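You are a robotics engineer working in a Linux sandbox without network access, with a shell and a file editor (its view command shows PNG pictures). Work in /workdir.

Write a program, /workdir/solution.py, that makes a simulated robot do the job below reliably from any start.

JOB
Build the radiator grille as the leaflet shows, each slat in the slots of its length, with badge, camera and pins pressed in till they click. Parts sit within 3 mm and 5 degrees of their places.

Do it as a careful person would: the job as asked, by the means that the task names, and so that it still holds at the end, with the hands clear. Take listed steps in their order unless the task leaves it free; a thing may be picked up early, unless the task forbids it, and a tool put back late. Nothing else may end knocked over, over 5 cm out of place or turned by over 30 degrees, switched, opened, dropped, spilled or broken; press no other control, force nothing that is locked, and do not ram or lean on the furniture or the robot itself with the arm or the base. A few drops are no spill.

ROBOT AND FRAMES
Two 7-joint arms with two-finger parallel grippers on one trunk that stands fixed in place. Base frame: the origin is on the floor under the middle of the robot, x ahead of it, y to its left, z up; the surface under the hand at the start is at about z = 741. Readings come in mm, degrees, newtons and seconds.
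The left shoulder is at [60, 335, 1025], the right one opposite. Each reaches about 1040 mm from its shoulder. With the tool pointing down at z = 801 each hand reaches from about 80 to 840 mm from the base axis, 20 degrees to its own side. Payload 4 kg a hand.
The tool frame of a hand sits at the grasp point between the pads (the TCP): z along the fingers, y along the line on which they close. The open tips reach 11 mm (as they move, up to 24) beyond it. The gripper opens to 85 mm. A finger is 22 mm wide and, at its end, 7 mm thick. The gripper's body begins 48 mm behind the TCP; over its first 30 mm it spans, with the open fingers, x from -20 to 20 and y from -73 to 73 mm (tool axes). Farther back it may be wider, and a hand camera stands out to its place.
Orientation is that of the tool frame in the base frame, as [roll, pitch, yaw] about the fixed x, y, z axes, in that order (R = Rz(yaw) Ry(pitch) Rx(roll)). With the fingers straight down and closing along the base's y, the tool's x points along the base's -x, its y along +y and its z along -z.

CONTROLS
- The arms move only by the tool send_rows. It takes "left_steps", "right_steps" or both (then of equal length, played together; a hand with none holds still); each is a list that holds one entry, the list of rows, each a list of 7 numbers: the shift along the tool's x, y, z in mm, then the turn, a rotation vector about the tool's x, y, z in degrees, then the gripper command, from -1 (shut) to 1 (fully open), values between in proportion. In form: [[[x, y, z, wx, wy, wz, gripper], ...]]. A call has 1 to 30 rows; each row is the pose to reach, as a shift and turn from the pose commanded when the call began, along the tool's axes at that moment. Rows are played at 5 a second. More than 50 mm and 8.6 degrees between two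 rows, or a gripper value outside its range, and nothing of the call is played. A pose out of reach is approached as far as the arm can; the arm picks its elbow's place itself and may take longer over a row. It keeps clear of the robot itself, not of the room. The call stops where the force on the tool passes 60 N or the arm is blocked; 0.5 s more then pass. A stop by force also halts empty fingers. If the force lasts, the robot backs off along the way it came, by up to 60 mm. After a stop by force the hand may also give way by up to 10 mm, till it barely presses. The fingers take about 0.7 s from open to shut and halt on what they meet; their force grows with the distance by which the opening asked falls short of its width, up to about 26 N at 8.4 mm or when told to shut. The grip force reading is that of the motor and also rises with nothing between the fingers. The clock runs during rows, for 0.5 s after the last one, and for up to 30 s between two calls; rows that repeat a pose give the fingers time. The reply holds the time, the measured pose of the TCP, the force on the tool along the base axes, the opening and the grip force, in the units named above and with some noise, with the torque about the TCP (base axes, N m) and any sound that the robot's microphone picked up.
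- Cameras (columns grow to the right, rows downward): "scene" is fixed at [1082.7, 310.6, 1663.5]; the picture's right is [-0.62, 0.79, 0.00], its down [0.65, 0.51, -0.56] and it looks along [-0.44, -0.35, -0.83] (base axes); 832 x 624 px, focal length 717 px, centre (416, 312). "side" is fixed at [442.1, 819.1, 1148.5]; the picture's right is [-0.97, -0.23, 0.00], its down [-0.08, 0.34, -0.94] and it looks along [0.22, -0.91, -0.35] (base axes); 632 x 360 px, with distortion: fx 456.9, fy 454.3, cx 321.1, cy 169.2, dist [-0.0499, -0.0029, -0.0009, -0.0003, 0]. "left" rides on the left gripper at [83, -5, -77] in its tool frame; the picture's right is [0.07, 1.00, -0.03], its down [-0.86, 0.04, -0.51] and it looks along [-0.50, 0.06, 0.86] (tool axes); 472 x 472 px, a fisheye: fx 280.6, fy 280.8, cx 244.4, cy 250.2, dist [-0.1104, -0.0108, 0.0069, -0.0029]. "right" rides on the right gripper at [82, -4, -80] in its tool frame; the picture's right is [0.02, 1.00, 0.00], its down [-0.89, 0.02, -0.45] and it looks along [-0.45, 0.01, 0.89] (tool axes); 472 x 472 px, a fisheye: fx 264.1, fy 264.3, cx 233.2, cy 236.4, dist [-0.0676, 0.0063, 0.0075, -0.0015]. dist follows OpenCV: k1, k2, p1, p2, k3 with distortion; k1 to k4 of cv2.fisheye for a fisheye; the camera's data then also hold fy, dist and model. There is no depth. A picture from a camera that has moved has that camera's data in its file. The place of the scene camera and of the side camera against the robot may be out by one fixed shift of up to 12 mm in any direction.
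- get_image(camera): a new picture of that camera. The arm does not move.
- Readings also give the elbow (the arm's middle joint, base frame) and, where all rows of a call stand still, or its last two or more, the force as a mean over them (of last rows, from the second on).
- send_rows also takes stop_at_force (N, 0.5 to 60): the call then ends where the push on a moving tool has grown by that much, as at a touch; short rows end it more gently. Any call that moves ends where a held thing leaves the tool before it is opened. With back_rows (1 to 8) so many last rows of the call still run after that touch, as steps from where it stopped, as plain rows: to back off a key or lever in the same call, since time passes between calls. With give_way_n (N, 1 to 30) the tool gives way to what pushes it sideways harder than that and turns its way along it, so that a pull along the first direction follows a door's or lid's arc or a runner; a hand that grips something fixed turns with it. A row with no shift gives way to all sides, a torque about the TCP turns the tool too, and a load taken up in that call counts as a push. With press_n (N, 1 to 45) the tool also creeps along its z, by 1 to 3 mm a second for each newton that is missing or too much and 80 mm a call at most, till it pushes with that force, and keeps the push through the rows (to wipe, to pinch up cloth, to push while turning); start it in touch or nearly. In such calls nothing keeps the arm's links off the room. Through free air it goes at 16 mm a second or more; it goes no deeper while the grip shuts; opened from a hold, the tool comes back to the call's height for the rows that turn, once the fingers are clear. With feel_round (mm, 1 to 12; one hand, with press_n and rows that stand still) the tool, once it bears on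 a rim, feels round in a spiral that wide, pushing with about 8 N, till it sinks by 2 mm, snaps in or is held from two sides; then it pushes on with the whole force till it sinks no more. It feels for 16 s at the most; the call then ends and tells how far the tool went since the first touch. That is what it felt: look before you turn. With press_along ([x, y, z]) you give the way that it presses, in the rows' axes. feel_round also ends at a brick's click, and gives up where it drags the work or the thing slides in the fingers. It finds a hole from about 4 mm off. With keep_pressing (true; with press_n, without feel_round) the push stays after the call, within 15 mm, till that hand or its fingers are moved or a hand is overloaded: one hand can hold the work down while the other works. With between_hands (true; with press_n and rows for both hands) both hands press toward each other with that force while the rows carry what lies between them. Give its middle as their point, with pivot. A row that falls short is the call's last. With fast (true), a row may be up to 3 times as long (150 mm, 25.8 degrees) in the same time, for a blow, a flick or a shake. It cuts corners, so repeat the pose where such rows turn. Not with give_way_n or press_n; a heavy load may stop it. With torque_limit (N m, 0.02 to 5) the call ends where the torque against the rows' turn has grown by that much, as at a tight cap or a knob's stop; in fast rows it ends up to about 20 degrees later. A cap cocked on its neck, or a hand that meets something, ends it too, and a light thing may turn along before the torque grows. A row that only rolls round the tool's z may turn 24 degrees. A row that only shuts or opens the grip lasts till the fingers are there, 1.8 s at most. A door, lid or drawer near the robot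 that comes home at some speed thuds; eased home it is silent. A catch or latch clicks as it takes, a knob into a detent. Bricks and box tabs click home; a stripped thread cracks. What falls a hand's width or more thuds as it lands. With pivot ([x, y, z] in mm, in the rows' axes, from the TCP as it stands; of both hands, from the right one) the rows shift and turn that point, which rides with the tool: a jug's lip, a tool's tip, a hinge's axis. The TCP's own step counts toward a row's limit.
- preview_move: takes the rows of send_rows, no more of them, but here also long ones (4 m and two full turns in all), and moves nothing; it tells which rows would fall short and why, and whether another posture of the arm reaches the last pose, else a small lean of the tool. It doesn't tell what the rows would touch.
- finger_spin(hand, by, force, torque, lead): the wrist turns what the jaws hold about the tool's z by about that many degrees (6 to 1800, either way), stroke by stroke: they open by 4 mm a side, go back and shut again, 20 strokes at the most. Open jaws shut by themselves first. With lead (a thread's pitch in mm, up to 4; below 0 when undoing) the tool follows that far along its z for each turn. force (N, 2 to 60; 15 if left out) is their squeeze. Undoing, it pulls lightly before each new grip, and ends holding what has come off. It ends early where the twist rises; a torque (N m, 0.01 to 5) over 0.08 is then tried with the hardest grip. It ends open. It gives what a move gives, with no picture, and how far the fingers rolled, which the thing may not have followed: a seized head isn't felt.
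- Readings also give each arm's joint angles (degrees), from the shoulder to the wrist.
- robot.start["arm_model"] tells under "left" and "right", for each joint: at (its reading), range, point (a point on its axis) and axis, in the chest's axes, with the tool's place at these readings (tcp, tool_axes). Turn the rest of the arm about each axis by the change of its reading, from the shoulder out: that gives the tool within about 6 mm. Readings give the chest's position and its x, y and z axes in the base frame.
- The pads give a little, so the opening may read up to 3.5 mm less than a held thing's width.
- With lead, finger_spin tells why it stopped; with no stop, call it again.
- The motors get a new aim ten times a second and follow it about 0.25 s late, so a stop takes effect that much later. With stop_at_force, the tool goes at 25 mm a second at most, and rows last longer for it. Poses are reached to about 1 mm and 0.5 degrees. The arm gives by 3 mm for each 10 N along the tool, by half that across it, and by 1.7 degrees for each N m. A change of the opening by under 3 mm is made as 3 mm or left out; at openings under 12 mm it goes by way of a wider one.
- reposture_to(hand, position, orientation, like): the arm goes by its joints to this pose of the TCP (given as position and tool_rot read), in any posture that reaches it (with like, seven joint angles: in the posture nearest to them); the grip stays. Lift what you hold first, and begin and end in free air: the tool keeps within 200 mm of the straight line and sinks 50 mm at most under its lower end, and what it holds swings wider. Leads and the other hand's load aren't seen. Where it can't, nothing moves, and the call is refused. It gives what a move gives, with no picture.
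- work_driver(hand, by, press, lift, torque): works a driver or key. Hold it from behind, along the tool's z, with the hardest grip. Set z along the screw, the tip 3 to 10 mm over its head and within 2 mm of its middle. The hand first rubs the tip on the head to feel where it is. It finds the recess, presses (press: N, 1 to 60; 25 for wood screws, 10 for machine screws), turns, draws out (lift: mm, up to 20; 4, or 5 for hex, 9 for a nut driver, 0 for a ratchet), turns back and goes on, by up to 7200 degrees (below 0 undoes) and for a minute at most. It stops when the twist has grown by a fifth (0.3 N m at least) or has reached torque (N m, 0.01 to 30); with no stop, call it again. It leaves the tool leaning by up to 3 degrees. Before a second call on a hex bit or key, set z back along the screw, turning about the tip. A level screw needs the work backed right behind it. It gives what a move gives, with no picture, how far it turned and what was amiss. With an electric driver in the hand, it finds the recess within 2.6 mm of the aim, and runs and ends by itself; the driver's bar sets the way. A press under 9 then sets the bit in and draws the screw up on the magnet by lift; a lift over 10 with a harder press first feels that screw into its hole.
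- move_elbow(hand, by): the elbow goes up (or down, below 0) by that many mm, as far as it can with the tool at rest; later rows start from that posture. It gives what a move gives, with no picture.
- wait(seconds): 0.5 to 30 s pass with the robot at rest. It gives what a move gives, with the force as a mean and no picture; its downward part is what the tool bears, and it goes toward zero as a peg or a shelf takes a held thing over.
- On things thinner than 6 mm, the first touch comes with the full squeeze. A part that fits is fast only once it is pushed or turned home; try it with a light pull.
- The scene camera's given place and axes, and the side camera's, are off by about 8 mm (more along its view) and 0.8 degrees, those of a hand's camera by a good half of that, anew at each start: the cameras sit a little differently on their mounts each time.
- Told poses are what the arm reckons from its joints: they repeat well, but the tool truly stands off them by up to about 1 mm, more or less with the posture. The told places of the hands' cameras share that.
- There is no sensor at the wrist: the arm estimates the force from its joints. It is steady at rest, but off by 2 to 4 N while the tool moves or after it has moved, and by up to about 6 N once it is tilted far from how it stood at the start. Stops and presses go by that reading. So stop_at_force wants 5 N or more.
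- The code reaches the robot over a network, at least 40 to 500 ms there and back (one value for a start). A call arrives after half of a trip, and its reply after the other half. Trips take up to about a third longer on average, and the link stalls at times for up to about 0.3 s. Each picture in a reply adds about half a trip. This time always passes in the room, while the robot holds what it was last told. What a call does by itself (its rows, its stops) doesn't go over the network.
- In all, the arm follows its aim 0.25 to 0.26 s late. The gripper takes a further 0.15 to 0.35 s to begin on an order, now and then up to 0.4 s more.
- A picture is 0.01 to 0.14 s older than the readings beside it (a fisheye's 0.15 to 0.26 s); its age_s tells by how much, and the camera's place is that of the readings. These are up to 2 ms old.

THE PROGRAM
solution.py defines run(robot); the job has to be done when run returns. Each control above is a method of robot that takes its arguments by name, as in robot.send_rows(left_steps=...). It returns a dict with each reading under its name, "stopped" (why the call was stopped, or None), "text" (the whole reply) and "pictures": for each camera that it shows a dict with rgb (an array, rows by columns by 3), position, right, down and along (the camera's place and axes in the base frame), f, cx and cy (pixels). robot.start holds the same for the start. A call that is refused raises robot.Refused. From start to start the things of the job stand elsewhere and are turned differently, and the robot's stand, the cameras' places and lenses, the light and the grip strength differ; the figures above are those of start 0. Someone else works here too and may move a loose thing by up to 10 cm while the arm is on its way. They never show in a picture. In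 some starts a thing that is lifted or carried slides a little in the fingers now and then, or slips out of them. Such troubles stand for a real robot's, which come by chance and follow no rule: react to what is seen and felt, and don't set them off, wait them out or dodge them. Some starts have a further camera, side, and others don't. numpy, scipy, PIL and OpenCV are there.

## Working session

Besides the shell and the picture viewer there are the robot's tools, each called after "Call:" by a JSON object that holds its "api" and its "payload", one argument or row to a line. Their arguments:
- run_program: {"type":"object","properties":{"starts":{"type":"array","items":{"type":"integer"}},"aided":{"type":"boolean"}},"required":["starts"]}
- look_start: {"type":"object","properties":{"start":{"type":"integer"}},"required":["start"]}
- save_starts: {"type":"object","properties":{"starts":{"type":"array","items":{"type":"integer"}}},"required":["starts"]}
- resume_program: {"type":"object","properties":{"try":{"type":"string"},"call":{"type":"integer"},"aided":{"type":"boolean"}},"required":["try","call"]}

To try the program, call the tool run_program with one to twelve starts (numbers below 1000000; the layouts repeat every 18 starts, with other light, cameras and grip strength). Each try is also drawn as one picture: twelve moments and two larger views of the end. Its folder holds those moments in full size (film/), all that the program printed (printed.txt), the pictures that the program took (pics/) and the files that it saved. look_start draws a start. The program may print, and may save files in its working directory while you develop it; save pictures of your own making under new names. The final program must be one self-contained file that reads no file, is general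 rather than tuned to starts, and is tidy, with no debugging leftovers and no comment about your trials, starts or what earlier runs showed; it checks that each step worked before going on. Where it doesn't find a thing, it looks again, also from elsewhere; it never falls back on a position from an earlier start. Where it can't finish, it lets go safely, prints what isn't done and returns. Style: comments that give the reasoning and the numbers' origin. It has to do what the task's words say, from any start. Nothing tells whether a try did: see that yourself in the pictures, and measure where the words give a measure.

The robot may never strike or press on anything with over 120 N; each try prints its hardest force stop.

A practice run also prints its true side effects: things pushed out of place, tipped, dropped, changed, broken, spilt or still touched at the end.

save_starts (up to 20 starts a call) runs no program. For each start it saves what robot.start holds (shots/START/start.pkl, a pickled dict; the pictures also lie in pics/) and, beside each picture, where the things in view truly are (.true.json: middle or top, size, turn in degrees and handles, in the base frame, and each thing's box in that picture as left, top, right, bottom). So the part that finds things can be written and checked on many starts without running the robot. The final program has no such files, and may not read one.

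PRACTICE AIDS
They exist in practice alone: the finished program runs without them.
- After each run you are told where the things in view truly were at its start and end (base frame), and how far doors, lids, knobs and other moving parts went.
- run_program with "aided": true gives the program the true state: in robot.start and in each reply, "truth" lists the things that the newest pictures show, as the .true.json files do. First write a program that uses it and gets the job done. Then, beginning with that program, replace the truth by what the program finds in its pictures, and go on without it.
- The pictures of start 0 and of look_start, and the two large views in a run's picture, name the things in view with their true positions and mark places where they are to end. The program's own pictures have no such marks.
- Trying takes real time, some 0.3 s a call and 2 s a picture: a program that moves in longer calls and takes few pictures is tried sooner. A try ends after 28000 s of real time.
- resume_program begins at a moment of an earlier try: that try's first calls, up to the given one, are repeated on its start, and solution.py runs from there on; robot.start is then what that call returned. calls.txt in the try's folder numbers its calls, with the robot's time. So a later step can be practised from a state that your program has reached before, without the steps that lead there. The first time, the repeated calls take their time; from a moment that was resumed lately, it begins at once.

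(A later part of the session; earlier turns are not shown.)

Call:
{"api": "run_program", "payload": {
  "starts": [0,1,2,3,6,10,11,12],
  "aided": true
}}

```text
start 0: the program ran to its end; ended at 4 s after 1 calls; force stops 0; side effects: none; picture: runs/014_start0/film.png
truly, at the start (base frame, mm): longest slat middle [782.0, 264.0, 753.0], turned -96.0 degrees; longest slat middle [634.0, 164.0, 753.0], turned -84.0 degrees; long slat middle [706.0, -600.0, 753.0], turned -119.0 degrees; long slat middle [508.0, 107.0, 753.0], turned -101.0 degrees; medium slat middle [592.0, -390.0, 753.0], turned 70.0 degrees; medium slat middle [475.0, -497.0, 753.0], turned 77.0 degrees; short slat middle [568.0, -466.0, 753.0], turned 70.0 degrees; short slat middle [723.0, 351.0, 753.0], turned 75.0 degrees; shortest slat middle [646.0, 104.0, 753.0], turned 70.0 degrees; shortest slat middle [429.0, -393.0, 753.0], turned 97.0 degrees; centre bar middle [632.0, 267.0, 751.0], turned -94.0 degrees; grille surround middle [501.0, -119.0, 747.0], turned -90.0 degrees; ring badge middle [737.0, 178.0, 756.0], turned -96.0 degrees; front camera middle [731.0, 123.0, 758.0], turned -96.0 degrees; push pin middle [680.0, -391.0, 761.0], turned -96.0 degrees; push pin middle [677.0, -423.0, 761.0], turned -96.0 degrees
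truly, at the end (base frame, mm): longest slat middle [782.0, 264.0, 753.0], turned -96.0 degrees; longest slat middle [634.0, 164.0, 753.0], turned -84.0 degrees; long slat middle [706.0, -600.0, 753.0], turned -119.0 degrees; long slat middle [508.0, 107.0, 753.0], turned -101.0 degrees; medium slat middle [592.0, -390.0, 753.0], turned 70.0 degrees; medium slat middle [475.0, -497.0, 753.0], turned 77.0 degrees; short slat middle [568.0, -466.0, 753.0], turned 70.0 degrees; short slat middle [723.0, 351.0, 753.0], turned 75.0 degrees; shortest slat middle [646.0, 104.0, 753.0], turned 70.0 degrees; shortest slat middle [429.0, -393.0, 753.0], turned 97.0 degrees; centre bar middle [632.0, 267.0, 751.0], turned -94.0 degrees; grille surround middle [501.0, -119.0, 747.0], turned -90.0 degrees; ring badge middle [737.0, 178.0, 756.0], turned -96.0 degrees; front camera middle [731.0, 123.0, 758.0], turned -96.0 degrees; push pin middle [680.0, -391.0, 761.0], turned -96.0 degrees; push pin middle [677.0, -423.0, 761.0], turned -96.0 degrees
CRASH ome)
    ~~~~~~~~~~~^^^^^^
  File "solution.py", line 193, in travel
    way = [start.at_height(max(start.p[2], height))] * (start.p[2] < CRUISE - 20)
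          ~~~~~~~~~~~~~~~~~~~~~~~~~~~~~~~~~~~~~~~~~~~^~~~~~~~~~~~~~~~~~~~~~~~~~~~
TypeError: can't multiply sequence by non-int of type 'numpy.bool'

start 1: the program ran to its end; ended at 4 s after 1 calls; force stops 0; side effects: none; picture: runs/014_start1/film.png
truly, at the start (base frame, mm): longest slat middle [467.0, 258.0, 759.0], turned 73.0 degrees; longest slat middle [499.0, 344.0, 759.0], turned 111.0 degrees; long slat middle [799.0, 353.0, 759.0], turned 142.0 degrees; long slat middle [614.0, 249.0, 759.0], turned 115.0 degrees; medium slat middle [629.0, -245.0, 759.0], turned 95.0 degrees; medium slat middle [515.0, -278.0, 759.0], turned 77.0 degrees; short slat middle [631.0, -286.0, 759.0], turned 82.0 degrees; short slat middle [665.0, -454.0, 759.0], turned 70.0 degrees; shortest slat middle [537.0, -370.0, 759.0], turned -80.0 degrees; shortest slat middle [593.0, 465.0, 759.0], turned -119.0 degrees; centre bar middle [514.0, 411.0, 757.0], turned -97.0 degrees; grille surround middle [527.0, -11.0, 753.0], turned -95.0 degrees; ring badge middle [688.0, 333.0, 763.0], turned -85.0 degrees; front camera middle [694.0, 272.0, 765.0], turned -85.0 degrees; push pin middle [738.0, -234.0, 768.0], turned -85.0 degrees; push pin middle [741.0, -269.0, 768.0], turned -85.0 degrees
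truly, at the end (base frame, mm): longest slat middle [467.0, 258.0, 759.0], turned 73.0 degrees; longest slat middle [499.0, 344.0, 759.0], turned 111.0 degrees; long slat middle [799.0, 353.0, 759.0], turned 142.0 degrees; long slat middle [614.0, 249.0, 759.0], turned 115.0 degrees; medium slat middle [629.0, -245.0, 759.0], turned 95.0 degrees; medium slat middle [515.0, -278.0, 759.0], turned 77.0 degrees; short slat middle [631.0, -286.0, 759.0], turned 82.0 degrees; short slat middle [665.0, -454.0, 759.0], turned 70.0 degrees; shortest slat middle [537.0, -370.0, 759.0], turned -80.0 degrees; shortest slat middle [593.0, 465.0, 759.0], turned -119.0 degrees; centre bar middle [514.0, 411.0, 757.0], turned -97.0 degrees; grille surround middle [527.0, -11.0, 753.0], turned -95.0 degrees; ring badge middle [688.0, 333.0, 763.0], turned -85.0 degrees; front camera middle [694.0, 272.0, 765.0], turned -85.0 degrees; push pin middle [738.0, -234.0, 768.0], turned -85.0 degrees; push pin middle [741.0, -269.0, 768.0], turned -85.0 degrees
CRASH ome)
    ~~~~~~~~~~~^^^^^^
  File "solution.py", line 193, in travel
    way = [start.at_height(max(start.p[2], height))] * (start.p[2] < CRUISE - 20)
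          ~~~~~~~~~~~~~~~~~~~~~~~~~~~~~~~~~~~~~~~~~~~^~~~~~~~~~~~~~~~~~~~~~~~~~~~
TypeError: can't multiply sequence by non-int of type 'numpy.bool'

start 2: the program ran to its end; ended at 4 s after 1 calls; force stops 0; side effects: none; picture: runs/014_start2/film.png
truly, at the start (base frame, mm): longest slat middle [608.0, 323.0, 761.0], turned -65.0 degrees; longest slat middle [685.0, -258.0, 761.0], turned -94.0 degrees; long slat middle [599.0, 243.0, 761.0], turned -83.0 degrees; long slat middle [497.0, -356.0, 761.0], turned -71.0 degrees; medium slat middle [523.0, -449.0, 761.0], turned 111.0 degrees; medium slat middle [653.0, -334.0, 761.0], turned 72.0 degrees; short slat middle [648.0, 388.0, 761.0], turned 62.0 degrees; short slat middle [578.0, 206.0, 761.0], turned 89.0 degrees; shortest slat middle [456.0, 181.0, 761.0], turned 103.0 degrees; shortest slat middle [818.0, -484.0, 761.0], turned 115.0 degrees; centre bar middle [513.0, 346.0, 758.0], turned -98.0 degrees; grille surround middle [524.0, -40.0, 755.0], turned -99.0 degrees; ring badge middle [713.0, 261.0, 764.0], turned -89.0 degrees; front camera middle [714.0, 205.0, 766.0], turned -89.0 degrees; push pin middle [722.0, -311.0, 769.0], turned -89.0 degrees; push pin middle [722.0, -343.0, 769.0], turned -89.0 degrees
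truly, at the end (base frame, mm): longest slat middle [608.0, 323.0, 761.0], turned -65.0 degrees; longest slat middle [685.0, -258.0, 761.0], turned -94.0 degrees; long slat middle [599.0, 243.0, 761.0], turned -83.0 degrees; long slat middle [497.0, -356.0, 761.0], turned -71.0 degrees; medium slat middle [523.0, -449.0, 761.0], turned 111.0 degrees; medium slat middle [653.0, -334.0, 761.0], turned 72.0 degrees; short slat middle [648.0, 388.0, 761.0], turned 62.0 degrees; short slat middle [578.0, 206.0, 761.0], turned 89.0 degrees; shortest slat middle [456.0, 181.0, 761.0], turned 103.0 degrees; shortest slat middle [818.0, -484.0, 761.0], turned 115.0 degrees; centre bar middle [513.0, 346.0, 758.0], turned -98.0 degrees; grille surround middle [524.0, -40.0, 755.0], turned -99.0 degrees; ring badge middle [713.0, 261.0, 764.0], turned -89.0 degrees; front camera middle [714.0, 205.0, 766.0], turned -89.0 degrees; push pin middle [722.0, -311.0, 769.0], turned -89.0 degrees; push pin middle [722.0, -343.0, 769.0], turned -89.0 degrees
CRASH ome)
    ~~~~~~~~~~~^^^^^^
  File "solution.py", line 193, in travel
    way = [start.at_height(max(start.p[2], height))] * (start.p[2] < CRUISE - 20)
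          ~~~~~~~~~~~~~~~~~~~~~~~~~~~~~~~~~~~~~~~~~~~^~~~~~~~~~~~~~~~~~~~~~~~~~~~
TypeError: can't multiply sequence by non-int of type 'numpy.bool'

start 3: the program ran to its end; ended at 4 s after 1 calls; force stops 0; side effects: none; picture: runs/014_start3/film.png
truly, at the start (base frame, mm): longest slat middle [550.0, -322.0, 746.0], turned 101.0 degrees; longest slat middle [479.0, -292.0, 746.0], turned -70.0 degrees; long slat middle [554.0, -404.0, 746.0], turned -103.0 degrees; long slat middle [796.0, 330.0, 746.0], turned -86.0 degrees; medium slat middle [807.0, -534.0, 746.0], turned -123.0 degrees; medium slat middle [457.0, -388.0, 746.0], turned -66.0 degrees; short slat middle [647.0, 245.0, 746.0], turned -108.0 degrees; short slat middle [633.0, 157.0, 746.0], turned 118.0 degrees; shortest slat middle [816.0, 259.0, 746.0], turned -80.0 degrees; shortest slat middle [578.0, 218.0, 746.0], turned -72.0 degrees; centre bar middle [634.0, 338.0, 743.0], turned -80.0 degrees; grille surround middle [550.0, -70.0, 740.0], turned -88.0 degrees; ring badge middle [738.0, 236.0, 749.0], turned -93.0 degrees; front camera middle [736.0, 180.0, 751.0], turned -93.0 degrees; push pin middle [712.0, -336.0, 753.0], turned -93.0 degrees; push pin middle [710.0, -368.0, 753.0], turned -93.0 degrees
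truly, at the end (base frame, mm): longest slat middle [550.0, -322.0, 746.0], turned 101.0 degrees; longest slat middle [479.0, -292.0, 746.0], turned -70.0 degrees; long slat middle [554.0, -404.0, 746.0], turned -103.0 degrees; long slat middle [796.0, 330.0, 746.0], turned -86.0 degrees; medium slat middle [807.0, -534.0, 746.0], turned -123.0 degrees; medium slat middle [457.0, -388.0, 746.0], turned -66.0 degrees; short slat middle [647.0, 245.0, 746.0], turned -108.0 degrees; short slat middle [633.0, 157.0, 746.0], turned 118.0 degrees; shortest slat middle [816.0, 259.0, 746.0], turned -80.0 degrees; shortest slat middle [578.0, 218.0, 746.0], turned -72.0 degrees; centre bar middle [634.0, 338.0, 743.0], turned -80.0 degrees; grille surround middle [550.0, -70.0, 740.0], turned -88.0 degrees; ring badge middle [738.0, 236.0, 749.0], turned -93.0 degrees; front camera middle [736.0, 180.0, 751.0], turned -93.0 degrees; push pin middle [712.0, -336.0, 753.0], turned -93.0 degrees; push pin middle [710.0, -368.0, 753.0], turned -93.0 degrees
CRASH ome)
    ~~~~~~~~~~~^^^^^^
  File "solution.py", line 193, in travel
    way = [start.at_height(max(start.p[2], height))] * (start.p[2] < CRUISE - 20)
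          ~~~~~~~~~~~~~~~~~~~~~~~~~~~~~~~~~~~~~~~~~~~^~~~~~~~~~~~~~~~~~~~~~~~~~~~
TypeError: can't multiply sequence by non-int of type 'numpy.bool'

start 6: the program ran to its end; ended at 4 s after 1 calls; force stops 0; side effects: none; picture: runs/014_start6/film.png
truly, at the start (base frame, mm): longest slat middle [648.0, 175.0, 760.0], turned 70.0 degrees; longest slat middle [504.0, -375.0, 760.0], turned 82.0 degrees; long slat middle [592.0, 108.0, 760.0], turned 75.0 degrees; long slat middle [428.0, -481.0, 760.0], turned -82.0 degrees; medium slat middle [854.0, 307.0, 760.0], turned -101.0 degrees; medium slat middle [593.0, -601.0, 760.0], turned 110.0 degrees; short slat middle [584.0, 241.0, 760.0], turned -92.0 degrees; short slat middle [861.0, 200.0, 760.0], turned 75.0 degrees; shortest slat middle [558.0, -500.0, 760.0], turned -132.0 degrees; shortest slat middle [549.0, -427.0, 760.0], turned 80.0 degrees; centre bar middle [625.0, 302.0, 757.0], turned -76.0 degrees; grille surround middle [517.0, -124.0, 753.0], turned -94.0 degrees; ring badge middle [741.0, 190.0, 763.0], turned -96.0 degrees; front camera middle [734.0, 128.0, 766.0], turned -96.0 degrees; push pin middle [678.0, -374.0, 769.0], turned -96.0 degrees; push pin middle [674.0, -410.0, 769.0], turned -96.0 degrees
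truly, at the end (base frame, mm): longest slat middle [648.0, 175.0, 760.0], turned 70.0 degrees; longest slat middle [504.0, -375.0, 760.0], turned 82.0 degrees; long slat middle [592.0, 108.0, 760.0], turned 75.0 degrees; long slat middle [428.0, -481.0, 760.0], turned -82.0 degrees; medium slat middle [854.0, 307.0, 760.0], turned -101.0 degrees; medium slat middle [593.0, -601.0, 760.0], turned 110.0 degrees; short slat middle [584.0, 241.0, 760.0], turned -92.0 degrees; short slat middle [861.0, 200.0, 760.0], turned 75.0 degrees; shortest slat middle [558.0, -500.0, 760.0], turned -132.0 degrees; shortest slat middle [549.0, -427.0, 760.0], turned 80.0 degrees; centre bar middle [625.0, 302.0, 757.0], turned -76.0 degrees; grille surround middle [517.0, -124.0, 753.0], turned -94.0 degrees; ring badge middle [741.0, 190.0, 763.0], turned -96.0 degrees; front camera middle [734.0, 128.0, 766.0], turned -96.0 degrees; push pin middle [678.0, -374.0, 769.0], turned -96.0 degrees; push pin middle [674.0, -410.0, 769.0], turned -96.0 degrees
CRASH ome)
    ~~~~~~~~~~~^^^^^^
  File "solution.py", line 193, in travel
    way = [start.at_height(max(start.p[2], height))] * (start.p[2] < CRUISE - 20)
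          ~~~~~~~~~~~~~~~~~~~~~~~~~~~~~~~~~~~~~~~~~~~^~~~~~~~~~~~~~~~~~~~~~~~~~~~
TypeError: can't multiply sequence by non-int of type 'numpy.bool'

start 10: the program ran to its end; ended at 4 s after 1 calls; force stops 0; side effects: none; picture: runs/014_start10/film.png
truly, at the start (base frame, mm): longest slat middle [707.0, -534.0, 752.0], turned -103.0 degrees; longest slat middle [605.0, 235.0, 752.0], turned 95.0 degrees; long slat middle [653.0, 133.0, 752.0], turned -117.0 degrees; long slat middle [587.0, -489.0, 752.0], turned -78.0 degrees; medium slat middle [830.0, 198.0, 752.0], turned -69.0 degrees; medium slat middle [533.0, -370.0, 752.0], turned -103.0 degrees; short slat middle [648.0, -360.0, 752.0], turned -57.0 degrees; short slat middle [621.0, -448.0, 752.0], turned -97.0 degrees; shortest slat middle [702.0, 366.0, 752.0], turned -100.0 degrees; shortest slat middle [571.0, 187.0, 752.0], turned 123.0 degrees; centre bar middle [565.0, 307.0, 750.0], turned -67.0 degrees; grille surround middle [567.0, -149.0, 746.0], turned -79.0 degrees; ring badge middle [710.0, 240.0, 756.0], turned -85.0 degrees; front camera middle [715.0, 184.0, 758.0], turned -85.0 degrees; push pin middle [757.0, -330.0, 760.0], turned -85.0 degrees; push pin middle [760.0, -363.0, 760.0], turned -85.0 degrees
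truly, at the end (base frame, mm): longest slat middle [707.0, -534.0, 752.0], turned -103.0 degrees; longest slat middle [605.0, 235.0, 752.0], turned 95.0 degrees; long slat middle [653.0, 133.0, 752.0], turned -117.0 degrees; long slat middle [587.0, -489.0, 752.0], turned -78.0 degrees; medium slat middle [830.0, 198.0, 752.0], turned -69.0 degrees; medium slat middle [533.0, -370.0, 752.0], turned -103.0 degrees; short slat middle [648.0, -360.0, 752.0], turned -57.0 degrees; short slat middle [621.0, -448.0, 752.0], turned -97.0 degrees; shortest slat middle [702.0, 366.0, 752.0], turned -100.0 degrees; shortest slat middle [571.0, 187.0, 752.0], turned 123.0 degrees; centre bar middle [565.0, 307.0, 750.0], turned -67.0 degrees; grille surround middle [567.0, -149.0, 746.0], turned -79.0 degrees; ring badge middle [710.0, 240.0, 756.0], turned -85.0 degrees; front camera middle [715.0, 184.0, 758.0], turned -85.0 degrees; push pin middle [757.0, -330.0, 760.0], turned -85.0 degrees; push pin middle [760.0, -363.0, 760.0], turned -85.0 degrees
CRASH ome)
    ~~~~~~~~~~~^^^^^^
  File "solution.py", line 193, in travel
    way = [start.at_height(max(start.p[2], height))] * (start.p[2] < CRUISE - 20)
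          ~~~~~~~~~~~~~~~~~~~~~~~~~~~~~~~~~~~~~~~~~~~^~~~~~~~~~~~~~~~~~~~~~~~~~~~
TypeError: can't multiply sequence by non-int of type 'numpy.bool'

start 11: the program ran to its end; ended at 4 s after 1 calls; force stops 0; side effects: none; picture: runs/014_start11/film.png
truly, at the start (base frame, mm): longest slat middle [570.0, 173.0, 762.0], turned -97.0 degrees; longest slat middle [543.0, -370.0, 762.0], turned -91.0 degrees; long slat middle [569.0, 217.0, 762.0], turned -109.0 degrees; long slat middle [772.0, 371.0, 762.0], turned -72.0 degrees; medium slat middle [779.0, -519.0, 762.0], turned -108.0 degrees; medium slat middle [728.0, 325.0, 762.0], turned -71.0 degrees; short slat middle [564.0, -452.0, 762.0], turned 121.0 degrees; short slat middle [522.0, -414.0, 762.0], turned -107.0 degrees; shortest slat middle [530.0, -317.0, 762.0], turned 86.0 degrees; shortest slat middle [851.0, 267.0, 762.0], turned -64.0 degrees; centre bar middle [605.0, 357.0, 759.0], turned -105.0 degrees; grille surround middle [521.0, -76.0, 755.0], turned -96.0 degrees; ring badge middle [729.0, 241.0, 766.0], turned -92.0 degrees; front camera middle [727.0, 177.0, 768.0], turned -92.0 degrees; push pin middle [705.0, -324.0, 771.0], turned -92.0 degrees; push pin middle [703.0, -362.0, 771.0], turned -92.0 degrees
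truly, at the end (base frame, mm): longest slat middle [570.0, 173.0, 762.0], turned -97.0 degrees; longest slat middle [543.0, -370.0, 762.0], turned -91.0 degrees; long slat middle [569.0, 217.0, 762.0], turned -109.0 degrees; long slat middle [772.0, 371.0, 762.0], turned -72.0 degrees; medium slat middle [779.0, -519.0, 762.0], turned -108.0 degrees; medium slat middle [728.0, 325.0, 762.0], turned -71.0 degrees; short slat middle [564.0, -452.0, 762.0], turned 121.0 degrees; short slat middle [522.0, -414.0, 762.0], turned -107.0 degrees; shortest slat middle [530.0, -317.0, 762.0], turned 86.0 degrees; shortest slat middle [851.0, 267.0, 762.0], turned -64.0 degrees; centre bar middle [605.0, 357.0, 759.0], turned -105.0 degrees; grille surround middle [521.0, -76.0, 755.0], turned -96.0 degrees; ring badge middle [729.0, 241.0, 766.0], turned -92.0 degrees; front camera middle [727.0, 177.0, 768.0], turned -92.0 degrees; push pin middle [705.0, -324.0, 771.0], turned -92.0 degrees; push pin middle [703.0, -362.0, 771.0], turned -92.0 degrees
CRASH ome)
    ~~~~~~~~~~~^^^^^^
  File "solution.py", line 193, in travel
    way = [start.at_height(max(start.p[2], height))] * (start.p[2] < CRUISE - 20)
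          ~~~~~~~~~~~~~~~~~~~~~~~~~~~~~~~~~~~~~~~~~~~^~~~~~~~~~~~~~~~~~~~~~~~~~~~
TypeError: can't multiply sequence by non-int of type 'numpy.bool'

start 12: the program ran to its end; ended at 4 s after 1 calls; force stops 0; side effects: none; picture: runs/014_start12/film.png
truly, at the start (base frame, mm): longest slat middle [632.0, -418.0, 754.0], turned 113.0 degrees; longest slat middle [575.0, 255.0, 754.0], turned -95.0 degrees; long slat middle [808.0, 342.0, 754.0], turned 124.0 degrees; long slat middle [482.0, -412.0, 754.0], turned -87.0 degrees; medium slat middle [619.0, -320.0, 754.0], turned -103.0 degrees; medium slat middle [610.0, -365.0, 754.0], turned -77.0 degrees; short slat middle [457.0, 222.0, 754.0], turned -65.0 degrees; short slat middle [596.0, 406.0, 754.0], turned -105.0 degrees; shortest slat middle [597.0, 146.0, 754.0], turned 102.0 degrees; shortest slat middle [627.0, -554.0, 754.0], turned 64.0 degrees; centre bar middle [529.0, 352.0, 751.0], turned -72.0 degrees; grille surround middle [492.0, -100.0, 747.0], turned -93.0 degrees; ring badge middle [708.0, 268.0, 757.0], turned -89.0 degrees; front camera middle [709.0, 208.0, 759.0], turned -89.0 degrees; push pin middle [719.0, -301.0, 762.0], turned -89.0 degrees; push pin middle [719.0, -336.0, 762.0], turned -89.0 degrees
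truly, at the end (base frame, mm): longest slat middle [632.0, -418.0, 754.0], turned 113.0 degrees; longest slat middle [575.0, 255.0, 754.0], turned -95.0 degrees; long slat middle [808.0, 342.0, 754.0], turned 124.0 degrees; long slat middle [482.0, -412.0, 754.0], turned -87.0 degrees; medium slat middle [619.0, -320.0, 754.0], turned -103.0 degrees; medium slat middle [610.0, -365.0, 754.0], turned -77.0 degrees; short slat middle [457.0, 222.0, 754.0], turned -65.0 degrees; short slat middle [596.0, 406.0, 754.0], turned -105.0 degrees; shortest slat middle [597.0, 146.0, 754.0], turned 102.0 degrees; shortest slat middle [627.0, -554.0, 754.0], turned 64.0 degrees; centre bar middle [529.0, 352.0, 751.0], turned -72.0 degrees; grille surround middle [492.0, -100.0, 747.0], turned -93.0 degrees; ring badge middle [708.0, 268.0, 757.0], turned -89.0 degrees; front camera middle [709.0, 208.0, 759.0], turned -89.0 degrees; push pin middle [719.0, -301.0, 762.0], turned -89.0 degrees; push pin middle [719.0, -336.0, 762.0], turned -89.0 degrees
CRASH ome)
    ~~~~~~~~~~~^^^^^^
  File "solution.py", line 193, in travel
    way = [start.at_height(max(start.p[2], height))] * (start.p[2] < CRUISE - 20)
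          ~~~~~~~~~~~~~~~~~~~~~~~~~~~~~~~~~~~~~~~~~~~^~~~~~~~~~~~~~~~~~~~~~~~~~~~
TypeError: can't multiply sequence by non-int of type 'numpy.bool'
```

```bash
cd /workdir && ls -la . src dev && wc -l src/*.py && cat src/10_core.py src/20_hand.py
```

```text
.:
total 124
drwxr-xr-x  9 agent agent  4096 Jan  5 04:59 .
drwxr-xr-x 22 root  root   4096 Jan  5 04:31 ..
drwxr-xr-x  2 agent agent  4096 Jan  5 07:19 dev
drwxr-xr-x  2 agent agent  4096 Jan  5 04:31 pics
drwxr-xr-x 46 agent agent  4096 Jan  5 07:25 runs
drwxr-xr-x 26 agent agent  4096 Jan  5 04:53 shots
-rw-r--r--  1 agent agent 83150 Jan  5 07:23 solution.py
drwxr-xr-x  2 agent agent  4096 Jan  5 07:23 src
drwxr-xr-x  3 agent agent  4096 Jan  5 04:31 start0
drwxr-xr-x  2 agent agent  4096 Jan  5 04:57 v

dev:
total 59336
drwxr-xr-x 2 agent agent     4096 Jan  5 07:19 .
drwxr-xr-x 9 agent agent     4096 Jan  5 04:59 ..
-rw-r--r-- 1 agent agent     2941 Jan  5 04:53 base.py
-rw-r--r-- 1 agent agent      892 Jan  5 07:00 build.py
-rw-r--r-- 1 agent agent     5226 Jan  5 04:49 cal.py
-rw-r--r-- 1 agent agent 16939425 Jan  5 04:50 cams0.pkl
-rw-r--r-- 1 agent agent 43686412 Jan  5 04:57 cams1.pkl
-rw-r--r-- 1 agent agent     2067 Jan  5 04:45 collect1.py
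-rw-r--r-- 1 agent agent     2626 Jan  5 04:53 collect2.py
-rw-r--r-- 1 agent agent      826 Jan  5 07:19 drops.py
-rw-r--r-- 1 agent agent      985 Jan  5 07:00 e1.py
-rw-r--r-- 1 agent agent     1809 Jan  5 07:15 e2.py
-rw-r--r-- 1 agent agent     1114 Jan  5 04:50 g1.py
-rw-r--r-- 1 agent agent      937 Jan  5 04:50 g2.py
-rw-r--r-- 1 agent agent      882 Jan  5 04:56 g4.py
-rw-r--r-- 1 agent agent      992 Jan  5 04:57 gv.py
-rw-r--r-- 1 agent agent     5586 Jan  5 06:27 lib.py
-rw-r--r-- 1 agent agent      754 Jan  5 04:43 mont.py
-rw-r--r-- 1 agent agent      959 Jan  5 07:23 resume.py
-rw-r--r-- 1 agent agent     4738 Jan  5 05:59 run_a.py
-rw-r--r-- 1 agent agent     8047 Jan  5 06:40 run_b.py
-rw-r--r-- 1 agent agent      696 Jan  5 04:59 run_survey.py
-rw-r--r-- 1 agent agent     3323 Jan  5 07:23 spy.py
-rw-r--r-- 1 agent agent     1458 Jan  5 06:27 t1.py
-rw-r--r-- 1 agent agent     1203 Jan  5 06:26 t_avg.py
-rw-r--r-- 1 agent agent     1087 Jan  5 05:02 t_cal.py
-rw-r--r-- 1 agent agent     1321 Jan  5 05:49 t_find.py
-rw-r--r-- 1 agent agent     1103 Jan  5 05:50 t_reach.py
-rw-r--r-- 1 agent agent     1410 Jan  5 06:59 t_sur.py
-rw-r--r-- 1 agent agent      252 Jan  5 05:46 t_tones.py

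src:
total 100
drwxr-xr-x 2 agent agent  4096 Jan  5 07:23 .
drwxr-xr-x 9 agent agent  4096 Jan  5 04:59 ..
-rw-r--r-- 1 agent agent  2622 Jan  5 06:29 10_core.py
-rw-r--r-- 1 agent agent 10015 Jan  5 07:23 20_hand.py
-rw-r--r-- 1 agent agent  9371 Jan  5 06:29 30_view.py
-rw-r--r-- 1 agent agent  8731 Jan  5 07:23 40_shapes.py
-rw-r--r-- 1 agent agent  6154 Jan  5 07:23 45_parts.py
-rw-r--r-- 1 agent agent 11318 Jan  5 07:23 50_chart.py
-rw-r--r-- 1 agent agent 12171 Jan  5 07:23 60_scene.py
-rw-r--r-- 1 agent agent 19445 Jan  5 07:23 70_job.py
   91 src/10_core.py
  206 src/20_hand.py
  182 src/30_view.py
  163 src/40_shapes.py
  114 src/45_parts.py
  212 src/50_chart.py
  216 src/60_scene.py
  403 src/70_job.py
 1587 total
import functools
import itertools
import math

import cv2
import numpy as np
from scipy.optimize import least_squares
from scipy.spatial.transform import Rotation

UP = np.array([0.0, 0.0, 1.0])


class Failed(Exception):
    """A step that didn't work out; the text says which."""


class Dropped(Failed):
    """A part has left the fingers on its way."""


# ----------------------------------------------------------------------------------------------
# Frames
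# ----------------------------------------------------------------------------------------------

class Frame:
    """A rigid pose: origin p and axes R (columns) in its parent's frame."""

    def __init__(self, p, R=np.eye(3)):
        self.p, self.R = np.array(p, float), np.array(R, float)

    def __call__(self, points):
        return np.asarray(points, float) @ self.R.T + self.p

    def __mul__(self, other):
        return Frame(self(other.p), self.R @ other.R)

    def inverse(self):
        return Frame(-self.p @ self.R, self.R.T)

    def local(self, points):
        return (np.asarray(points, float) - self.p) @ self.R

    def moved(self, shift):
        return Frame(self.p + shift, self.R)

    def at_height(self, z):
        return Frame([self.p[0], self.p[1], z], self.R)

    @property
    def yaw(self):
        return math.degrees(math.atan2(self.R[1, 0], self.R[0, 0]))


def turn(yaw, lean=0.0, roll=0.0):
    return Rotation.from_euler("ZYX", [yaw, -lean, roll], degrees=True).as_matrix()


# At yaw 0 and lean 0 the fingers point down, close along y, and the camera is on the far side.
# That is half a turn from the start, where the last joint is close to its end. Leaning swings
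# the fingertips away from the robot, which adds reach and lifts the camera clear of the leaflet.
FINGERS_DOWN = np.diag([1.0, -1.0, -1.0])


def tool_axes(yaw, lean, roll=0.0):
    return turn(yaw, lean, roll) @ FINGERS_DOWN


def tool_angles(R):
    return Rotation.from_matrix(R @ FINGERS_DOWN).as_euler("ZYX", degrees=True) * [1, -1, 1]


def wrap(angle, period=360.0):
    return (angle + period / 2) % period - period / 2


def norm(v):
    return np.linalg.norm(v, axis=-1)


def unit(v):
    return v / (norm(v)[..., None] + 1e-12)


def crosses_box(eye, points, low, high):
    """Whether the sight lines from eye to the points pass through an axis-parallel box."""
    step = np.where(np.abs(points - eye) < 1e-9, 1e-9, points - eye)
    a, b = (np.asarray(low) - eye) / step, (np.asarray(high) - eye) / step
    enter, leave = np.minimum(a, b).max(-1), np.maximum(a, b).min(-1)
    return (enter < leave) & (enter < 1) & (leave > 0)


# ----------------------------------------------------------------------------------------------
# Hands
# ----------------------------------------------------------------------------------------------

OPEN = 85.0          # widest opening
PAD_HALF = 11.0      # half a finger's width
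TIP = 24.0           # the shut fingertips beyond the TCP
FINGER = 13.0        # a finger's thickness just behind its thin tip
WRIST = 310.0        # from the TCP back to the wrist joint (arm_model)
REACH = (275, 716)   # shoulder to wrist with the elbow bent between 140 and 25 degrees
EYE = (82, 0, -80)   # the hand camera in the tool's frame
TOUCH = 10.0         # a push that stands clear of the force estimate's 2 to 4 N of error
GIVE = 0.9           # mm that the outstretched arm yields upward for each newton
CRUISE = 880.0       # at this height the fingers pass 50 mm or more over the work
BACK_LINE = 720.0    # on the robot's side of this x the hand is clear of the leaflet and the can
ROW_MM, ROW_DEGREES, ROWS = 45.0, 8.0, 30   # within the limits of send_rows


def tip_length(gap):
    """The fingertips draw back by 13 mm as they open, most of it near the end."""
    return TIP - 13 * (gap / OPEN) ** 3


def blend(a, b, share):
    """A pose between two others. Blending the angles keeps the wrist from its stop at yaw 180."""
    start, end = tool_angles(a.R), tool_angles(b.R)
    return Frame(a.p + (b.p - a.p) * share, tool_axes(*(start + (end - start) * share)))


def shares(distance, angle, step, ease):
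    """The parts of a way that are done after each row; easing out keeps the arm from swinging."""
    count = max(1, math.ceil(distance / step), math.ceil(angle / ROW_DEGREES))
    ending = [count - 0.4, count - 0.1] if ease and distance / count > 12 else []
    return np.array([*range(1, count), *ending, count]) / count


class Hand:
    """One arm with its gripper and camera."""

    def __init__(self, robot, name):
        self.robot, self.name = robot, name
        self.side = 1 if name == "left" else -1
        self.opening = OPEN
        self.read(robot.start)
        self.aim = self.pose                   # the commanded pose, from which rows are reckoned
        self.shoulder = np.add(robot.start["chest position"],
                               robot.start["arm_model"][name]["point"][1])
        self.mounts = []                       # the camera's told place on the hand, per picture
        self.correction = Frame([0, 0, 0])     # its true place against the told one
        self.base = None                       # the grille's base, as this arm reckons it
        self.clicks = 0

    def read(self, reply):
        name = self.name
        axes = Rotation.from_euler("xyz", reply[name + "_tool_rot"], degrees=True).as_matrix()
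        self.pose = Frame(reply[name + "_position"], axes)
        self.gap = reply[name + "_finger_gap"]
        self.force = np.array(reply.get(name + "_mean force", reply[name + "_force"]), float)
        self.joints = reply[name + "_joint angles"]

    def slack(self, pose):
        """By how many mm the wrist is inside its comfortable range at this pose."""
        span = norm(pose([0, 0, -WRIST]) - self.shoulder)
        return min(span - REACH[0], REACH[1] - span)

    def reaches(self, pose):
        """Whether it can come down to this pose from above."""
        return abs(tool_angles(pose.R)[0]) < 140 and min(self.slack(pose), self.slack(pose.moved(50 * UP))) > 0

    def holds(self):
        return self.opening == 0 and self.gap > 2

    def rows(self, poses):
        grip = float(np.clip(2 * self.opening / OPEN - 1, -1, 1))
        steps = [self.aim.inverse() * pose for pose in poses]
        return [[*step.p.tolist(), *Rotation.from_matrix(step.R).as_rotvec(degrees=True).tolist(),
                 grip] for step in steps]

    def path(self, goals, step):
        poses = []
        for last, goal in zip([self.aim, *goals], goals):
            angle = norm(tool_angles(goal.R) - tool_angles(last.R))
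            poses += [blend(last, goal, share)
                      for share in shares(norm(goal.p - last.p), angle, step, goal is goals[-1])]
        return poses

    def move(self, *goals, opening=None, step=ROW_MM):
        """Goes through free air by way of these poses, and comes to rest."""
        if opening is not None:
            self.opening = opening
        trouble = play({self: self.path(goals, step) + [goals[-1]] * 2})
        if trouble:
            raise Failed(f"the {self.name} hand didn't get there ({trouble})")

    def feel(self, goal, force=TOUCH, step=2.0):
        """Goes slowly toward the goal; tells whether a touch stopped it."""
        return bool(play({self: self.path([goal], step)}, stop_at_force=force))

    def travel(self, goal, opening=None, step=ROW_MM):
        """Goes up, across and down; far places are entered and left straight along x."""
        start, height = self.aim, max(goal.p[2], CRUISE)
        way = [start.at_height(max(start.p[2], height))] * (start.p[2] < CRUISE - 20)
        if abs(goal.p[1] - start.p[1]) > 60:
            way += [Frame([BACK_LINE, end.p[1], height], end.R)
                    for end in (start, goal) if end.p[0] > BACK_LINE]
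        self.move(*way, goal.at_height(height), goal, opening=opening, step=step)

    def press(self, force, slant=0.12, **options):
        """Pushes down for 4 s. Loaded, the arm creeps outward; a slant to the shoulder offsets that."""
        way = unit(slant * unit((self.shoulder - self.pose.p) * [1, 1, 0]) - UP)
        trouble = play({self: [self.aim] * 20}, press_n=force,
                       press_along=(way @ self.aim.R).tolist(), **options)
        self.aim = self.pose if trouble else self.pose.moved(GIVE * force * way)

    def rise(self, by):
        """Leaves a touch slowly, straight up, and learns the commanded pose anew."""
        self.move(self.pose.moved(by * UP), step=10)
        self.aim = self.pose

    def grip(self, opening):
        self.opening = opening
        play({self: [self.aim] * 3})

    def release(self):
        """Opens by 2 mm a side, for which there is room between the slats, and draws off."""
        self.grip(min(self.gap + 4.5, OPEN))
        self.rise(35)

    def face_forward(self):
        """Makes the half turn from the start pose, away from the last joint's nearer stop."""
        model = self.robot.start["arm_model"][self.name]
        sense = np.sign(np.dot(model["axis"][6], model["tool_axes"][2]))
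        by = min((self.pose.yaw + k for k in (-360, 0, 360)),
                 key=lambda angle: abs(self.joints[6] + sense * angle))
        rows = [[0, 0, 0, 0, 0, by * min(k / 12, 1), 1] for k in range(1, 15)]
        self.read(self.robot.send_rows(**{self.name + "_steps": [rows]}))
        self.aim = self.pose

    def park(self):
        """Rises, waits at its own side, and brings a strayed elbow back up."""
        home = Frame([440, 500 * self.side, 960], tool_axes(0, 15))
        if norm(self.pose.p - home.p) > 10:
            self.travel(home)
        if abs(self.joints[2]) > 35:
            try:
                self.read(self.robot.reposture_to(
                    hand=self.name, position=home.p.tolist(), orientation=[180, -15, 0],
                    like=[-25, 15, 0, 110, 0, 40, 20]))
                self.aim = self.pose
            except self.robot.Refused:
                pass                           # the posture it has will do as well

    def look(self):
        picture = self.robot.get_image(camera=self.name)["pictures"][self.name]
        view = View(picture, self)
        self.mounts.append(self.pose.inverse() * view.told)
        # The camera's place is told without noise, so with the mean mount it gives the finer pose.
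        mount = Frame(np.mean([m.p for m in self.mounts], 0),
                      Rotation.from_matrix([m.R for m in self.mounts]).mean().as_matrix())
        self.pose = view.tool = view.told * mount.inverse()
        return view

    def look_from(self, spot, yaw, lean):
        self.travel(eye_pose(spot, yaw, lean), OPEN)
        return self.look()

    def look_at(self, spot, yaw=0.0, lean=15.0):
        """A close picture from as straight above as the fingers and the arm's reach allow.

        From there an error in height doesn't show sideways, and an error of the camera's aim is
        the same for a part and its seat.
        """
        for lean in np.arange(lean, max(lean, 45) + 1, 5):
            eye = spot + turn(yaw, max(0, lean - 25)) @ UP * 180
            if self.slack(eye_pose(eye, yaw, lean)) > -15:
                return self.look_from(eye, yaw, lean)
        raise Failed(f"the {self.name} hand can't get over {np.round(spot)}")


def play(paths, **options):
    """Plays equally long lists of poses, one per hand; returns why it ended early, if it did."""
    robot, count = next((hand.robot, len(poses)) for hand, poses in paths.items())
    for first in range(0, count, ROWS):
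        last = min(first + ROWS, count)
        steps = {hand.name + "_steps": [hand.rows(poses[first:last])] for hand, poses in paths.items()}
        reply = robot.send_rows(**steps, **options)
        trouble = reply["stopped"] or next((key for key in reply if "out of reach" in key), None)
        for hand, poses in paths.items():
            hand.read(reply)
            hand.clicks += "snap" in reply.get("heard", "")
            # The tool lands about 0.3 mm from its aim by chance; only more than that tells of a new aim.
            lost = trouble or norm(hand.pose.p - poses[last - 1].p) > 4
            hand.aim = blend(poses[last - 1], hand.pose, 1.0 if lost else 0.25)
        if trouble and "left the tool" in trouble:
            raise Dropped("a part slipped out of the fingers")
        if trouble:
            return trouble
    return None


def eye_pose(spot, yaw, lean):
    """The tool's pose that puts its camera at this spot."""
    axes = tool_axes(yaw, lean)
    return Frame(np.asarray(spot, float) - axes @ EYE, axes)
```

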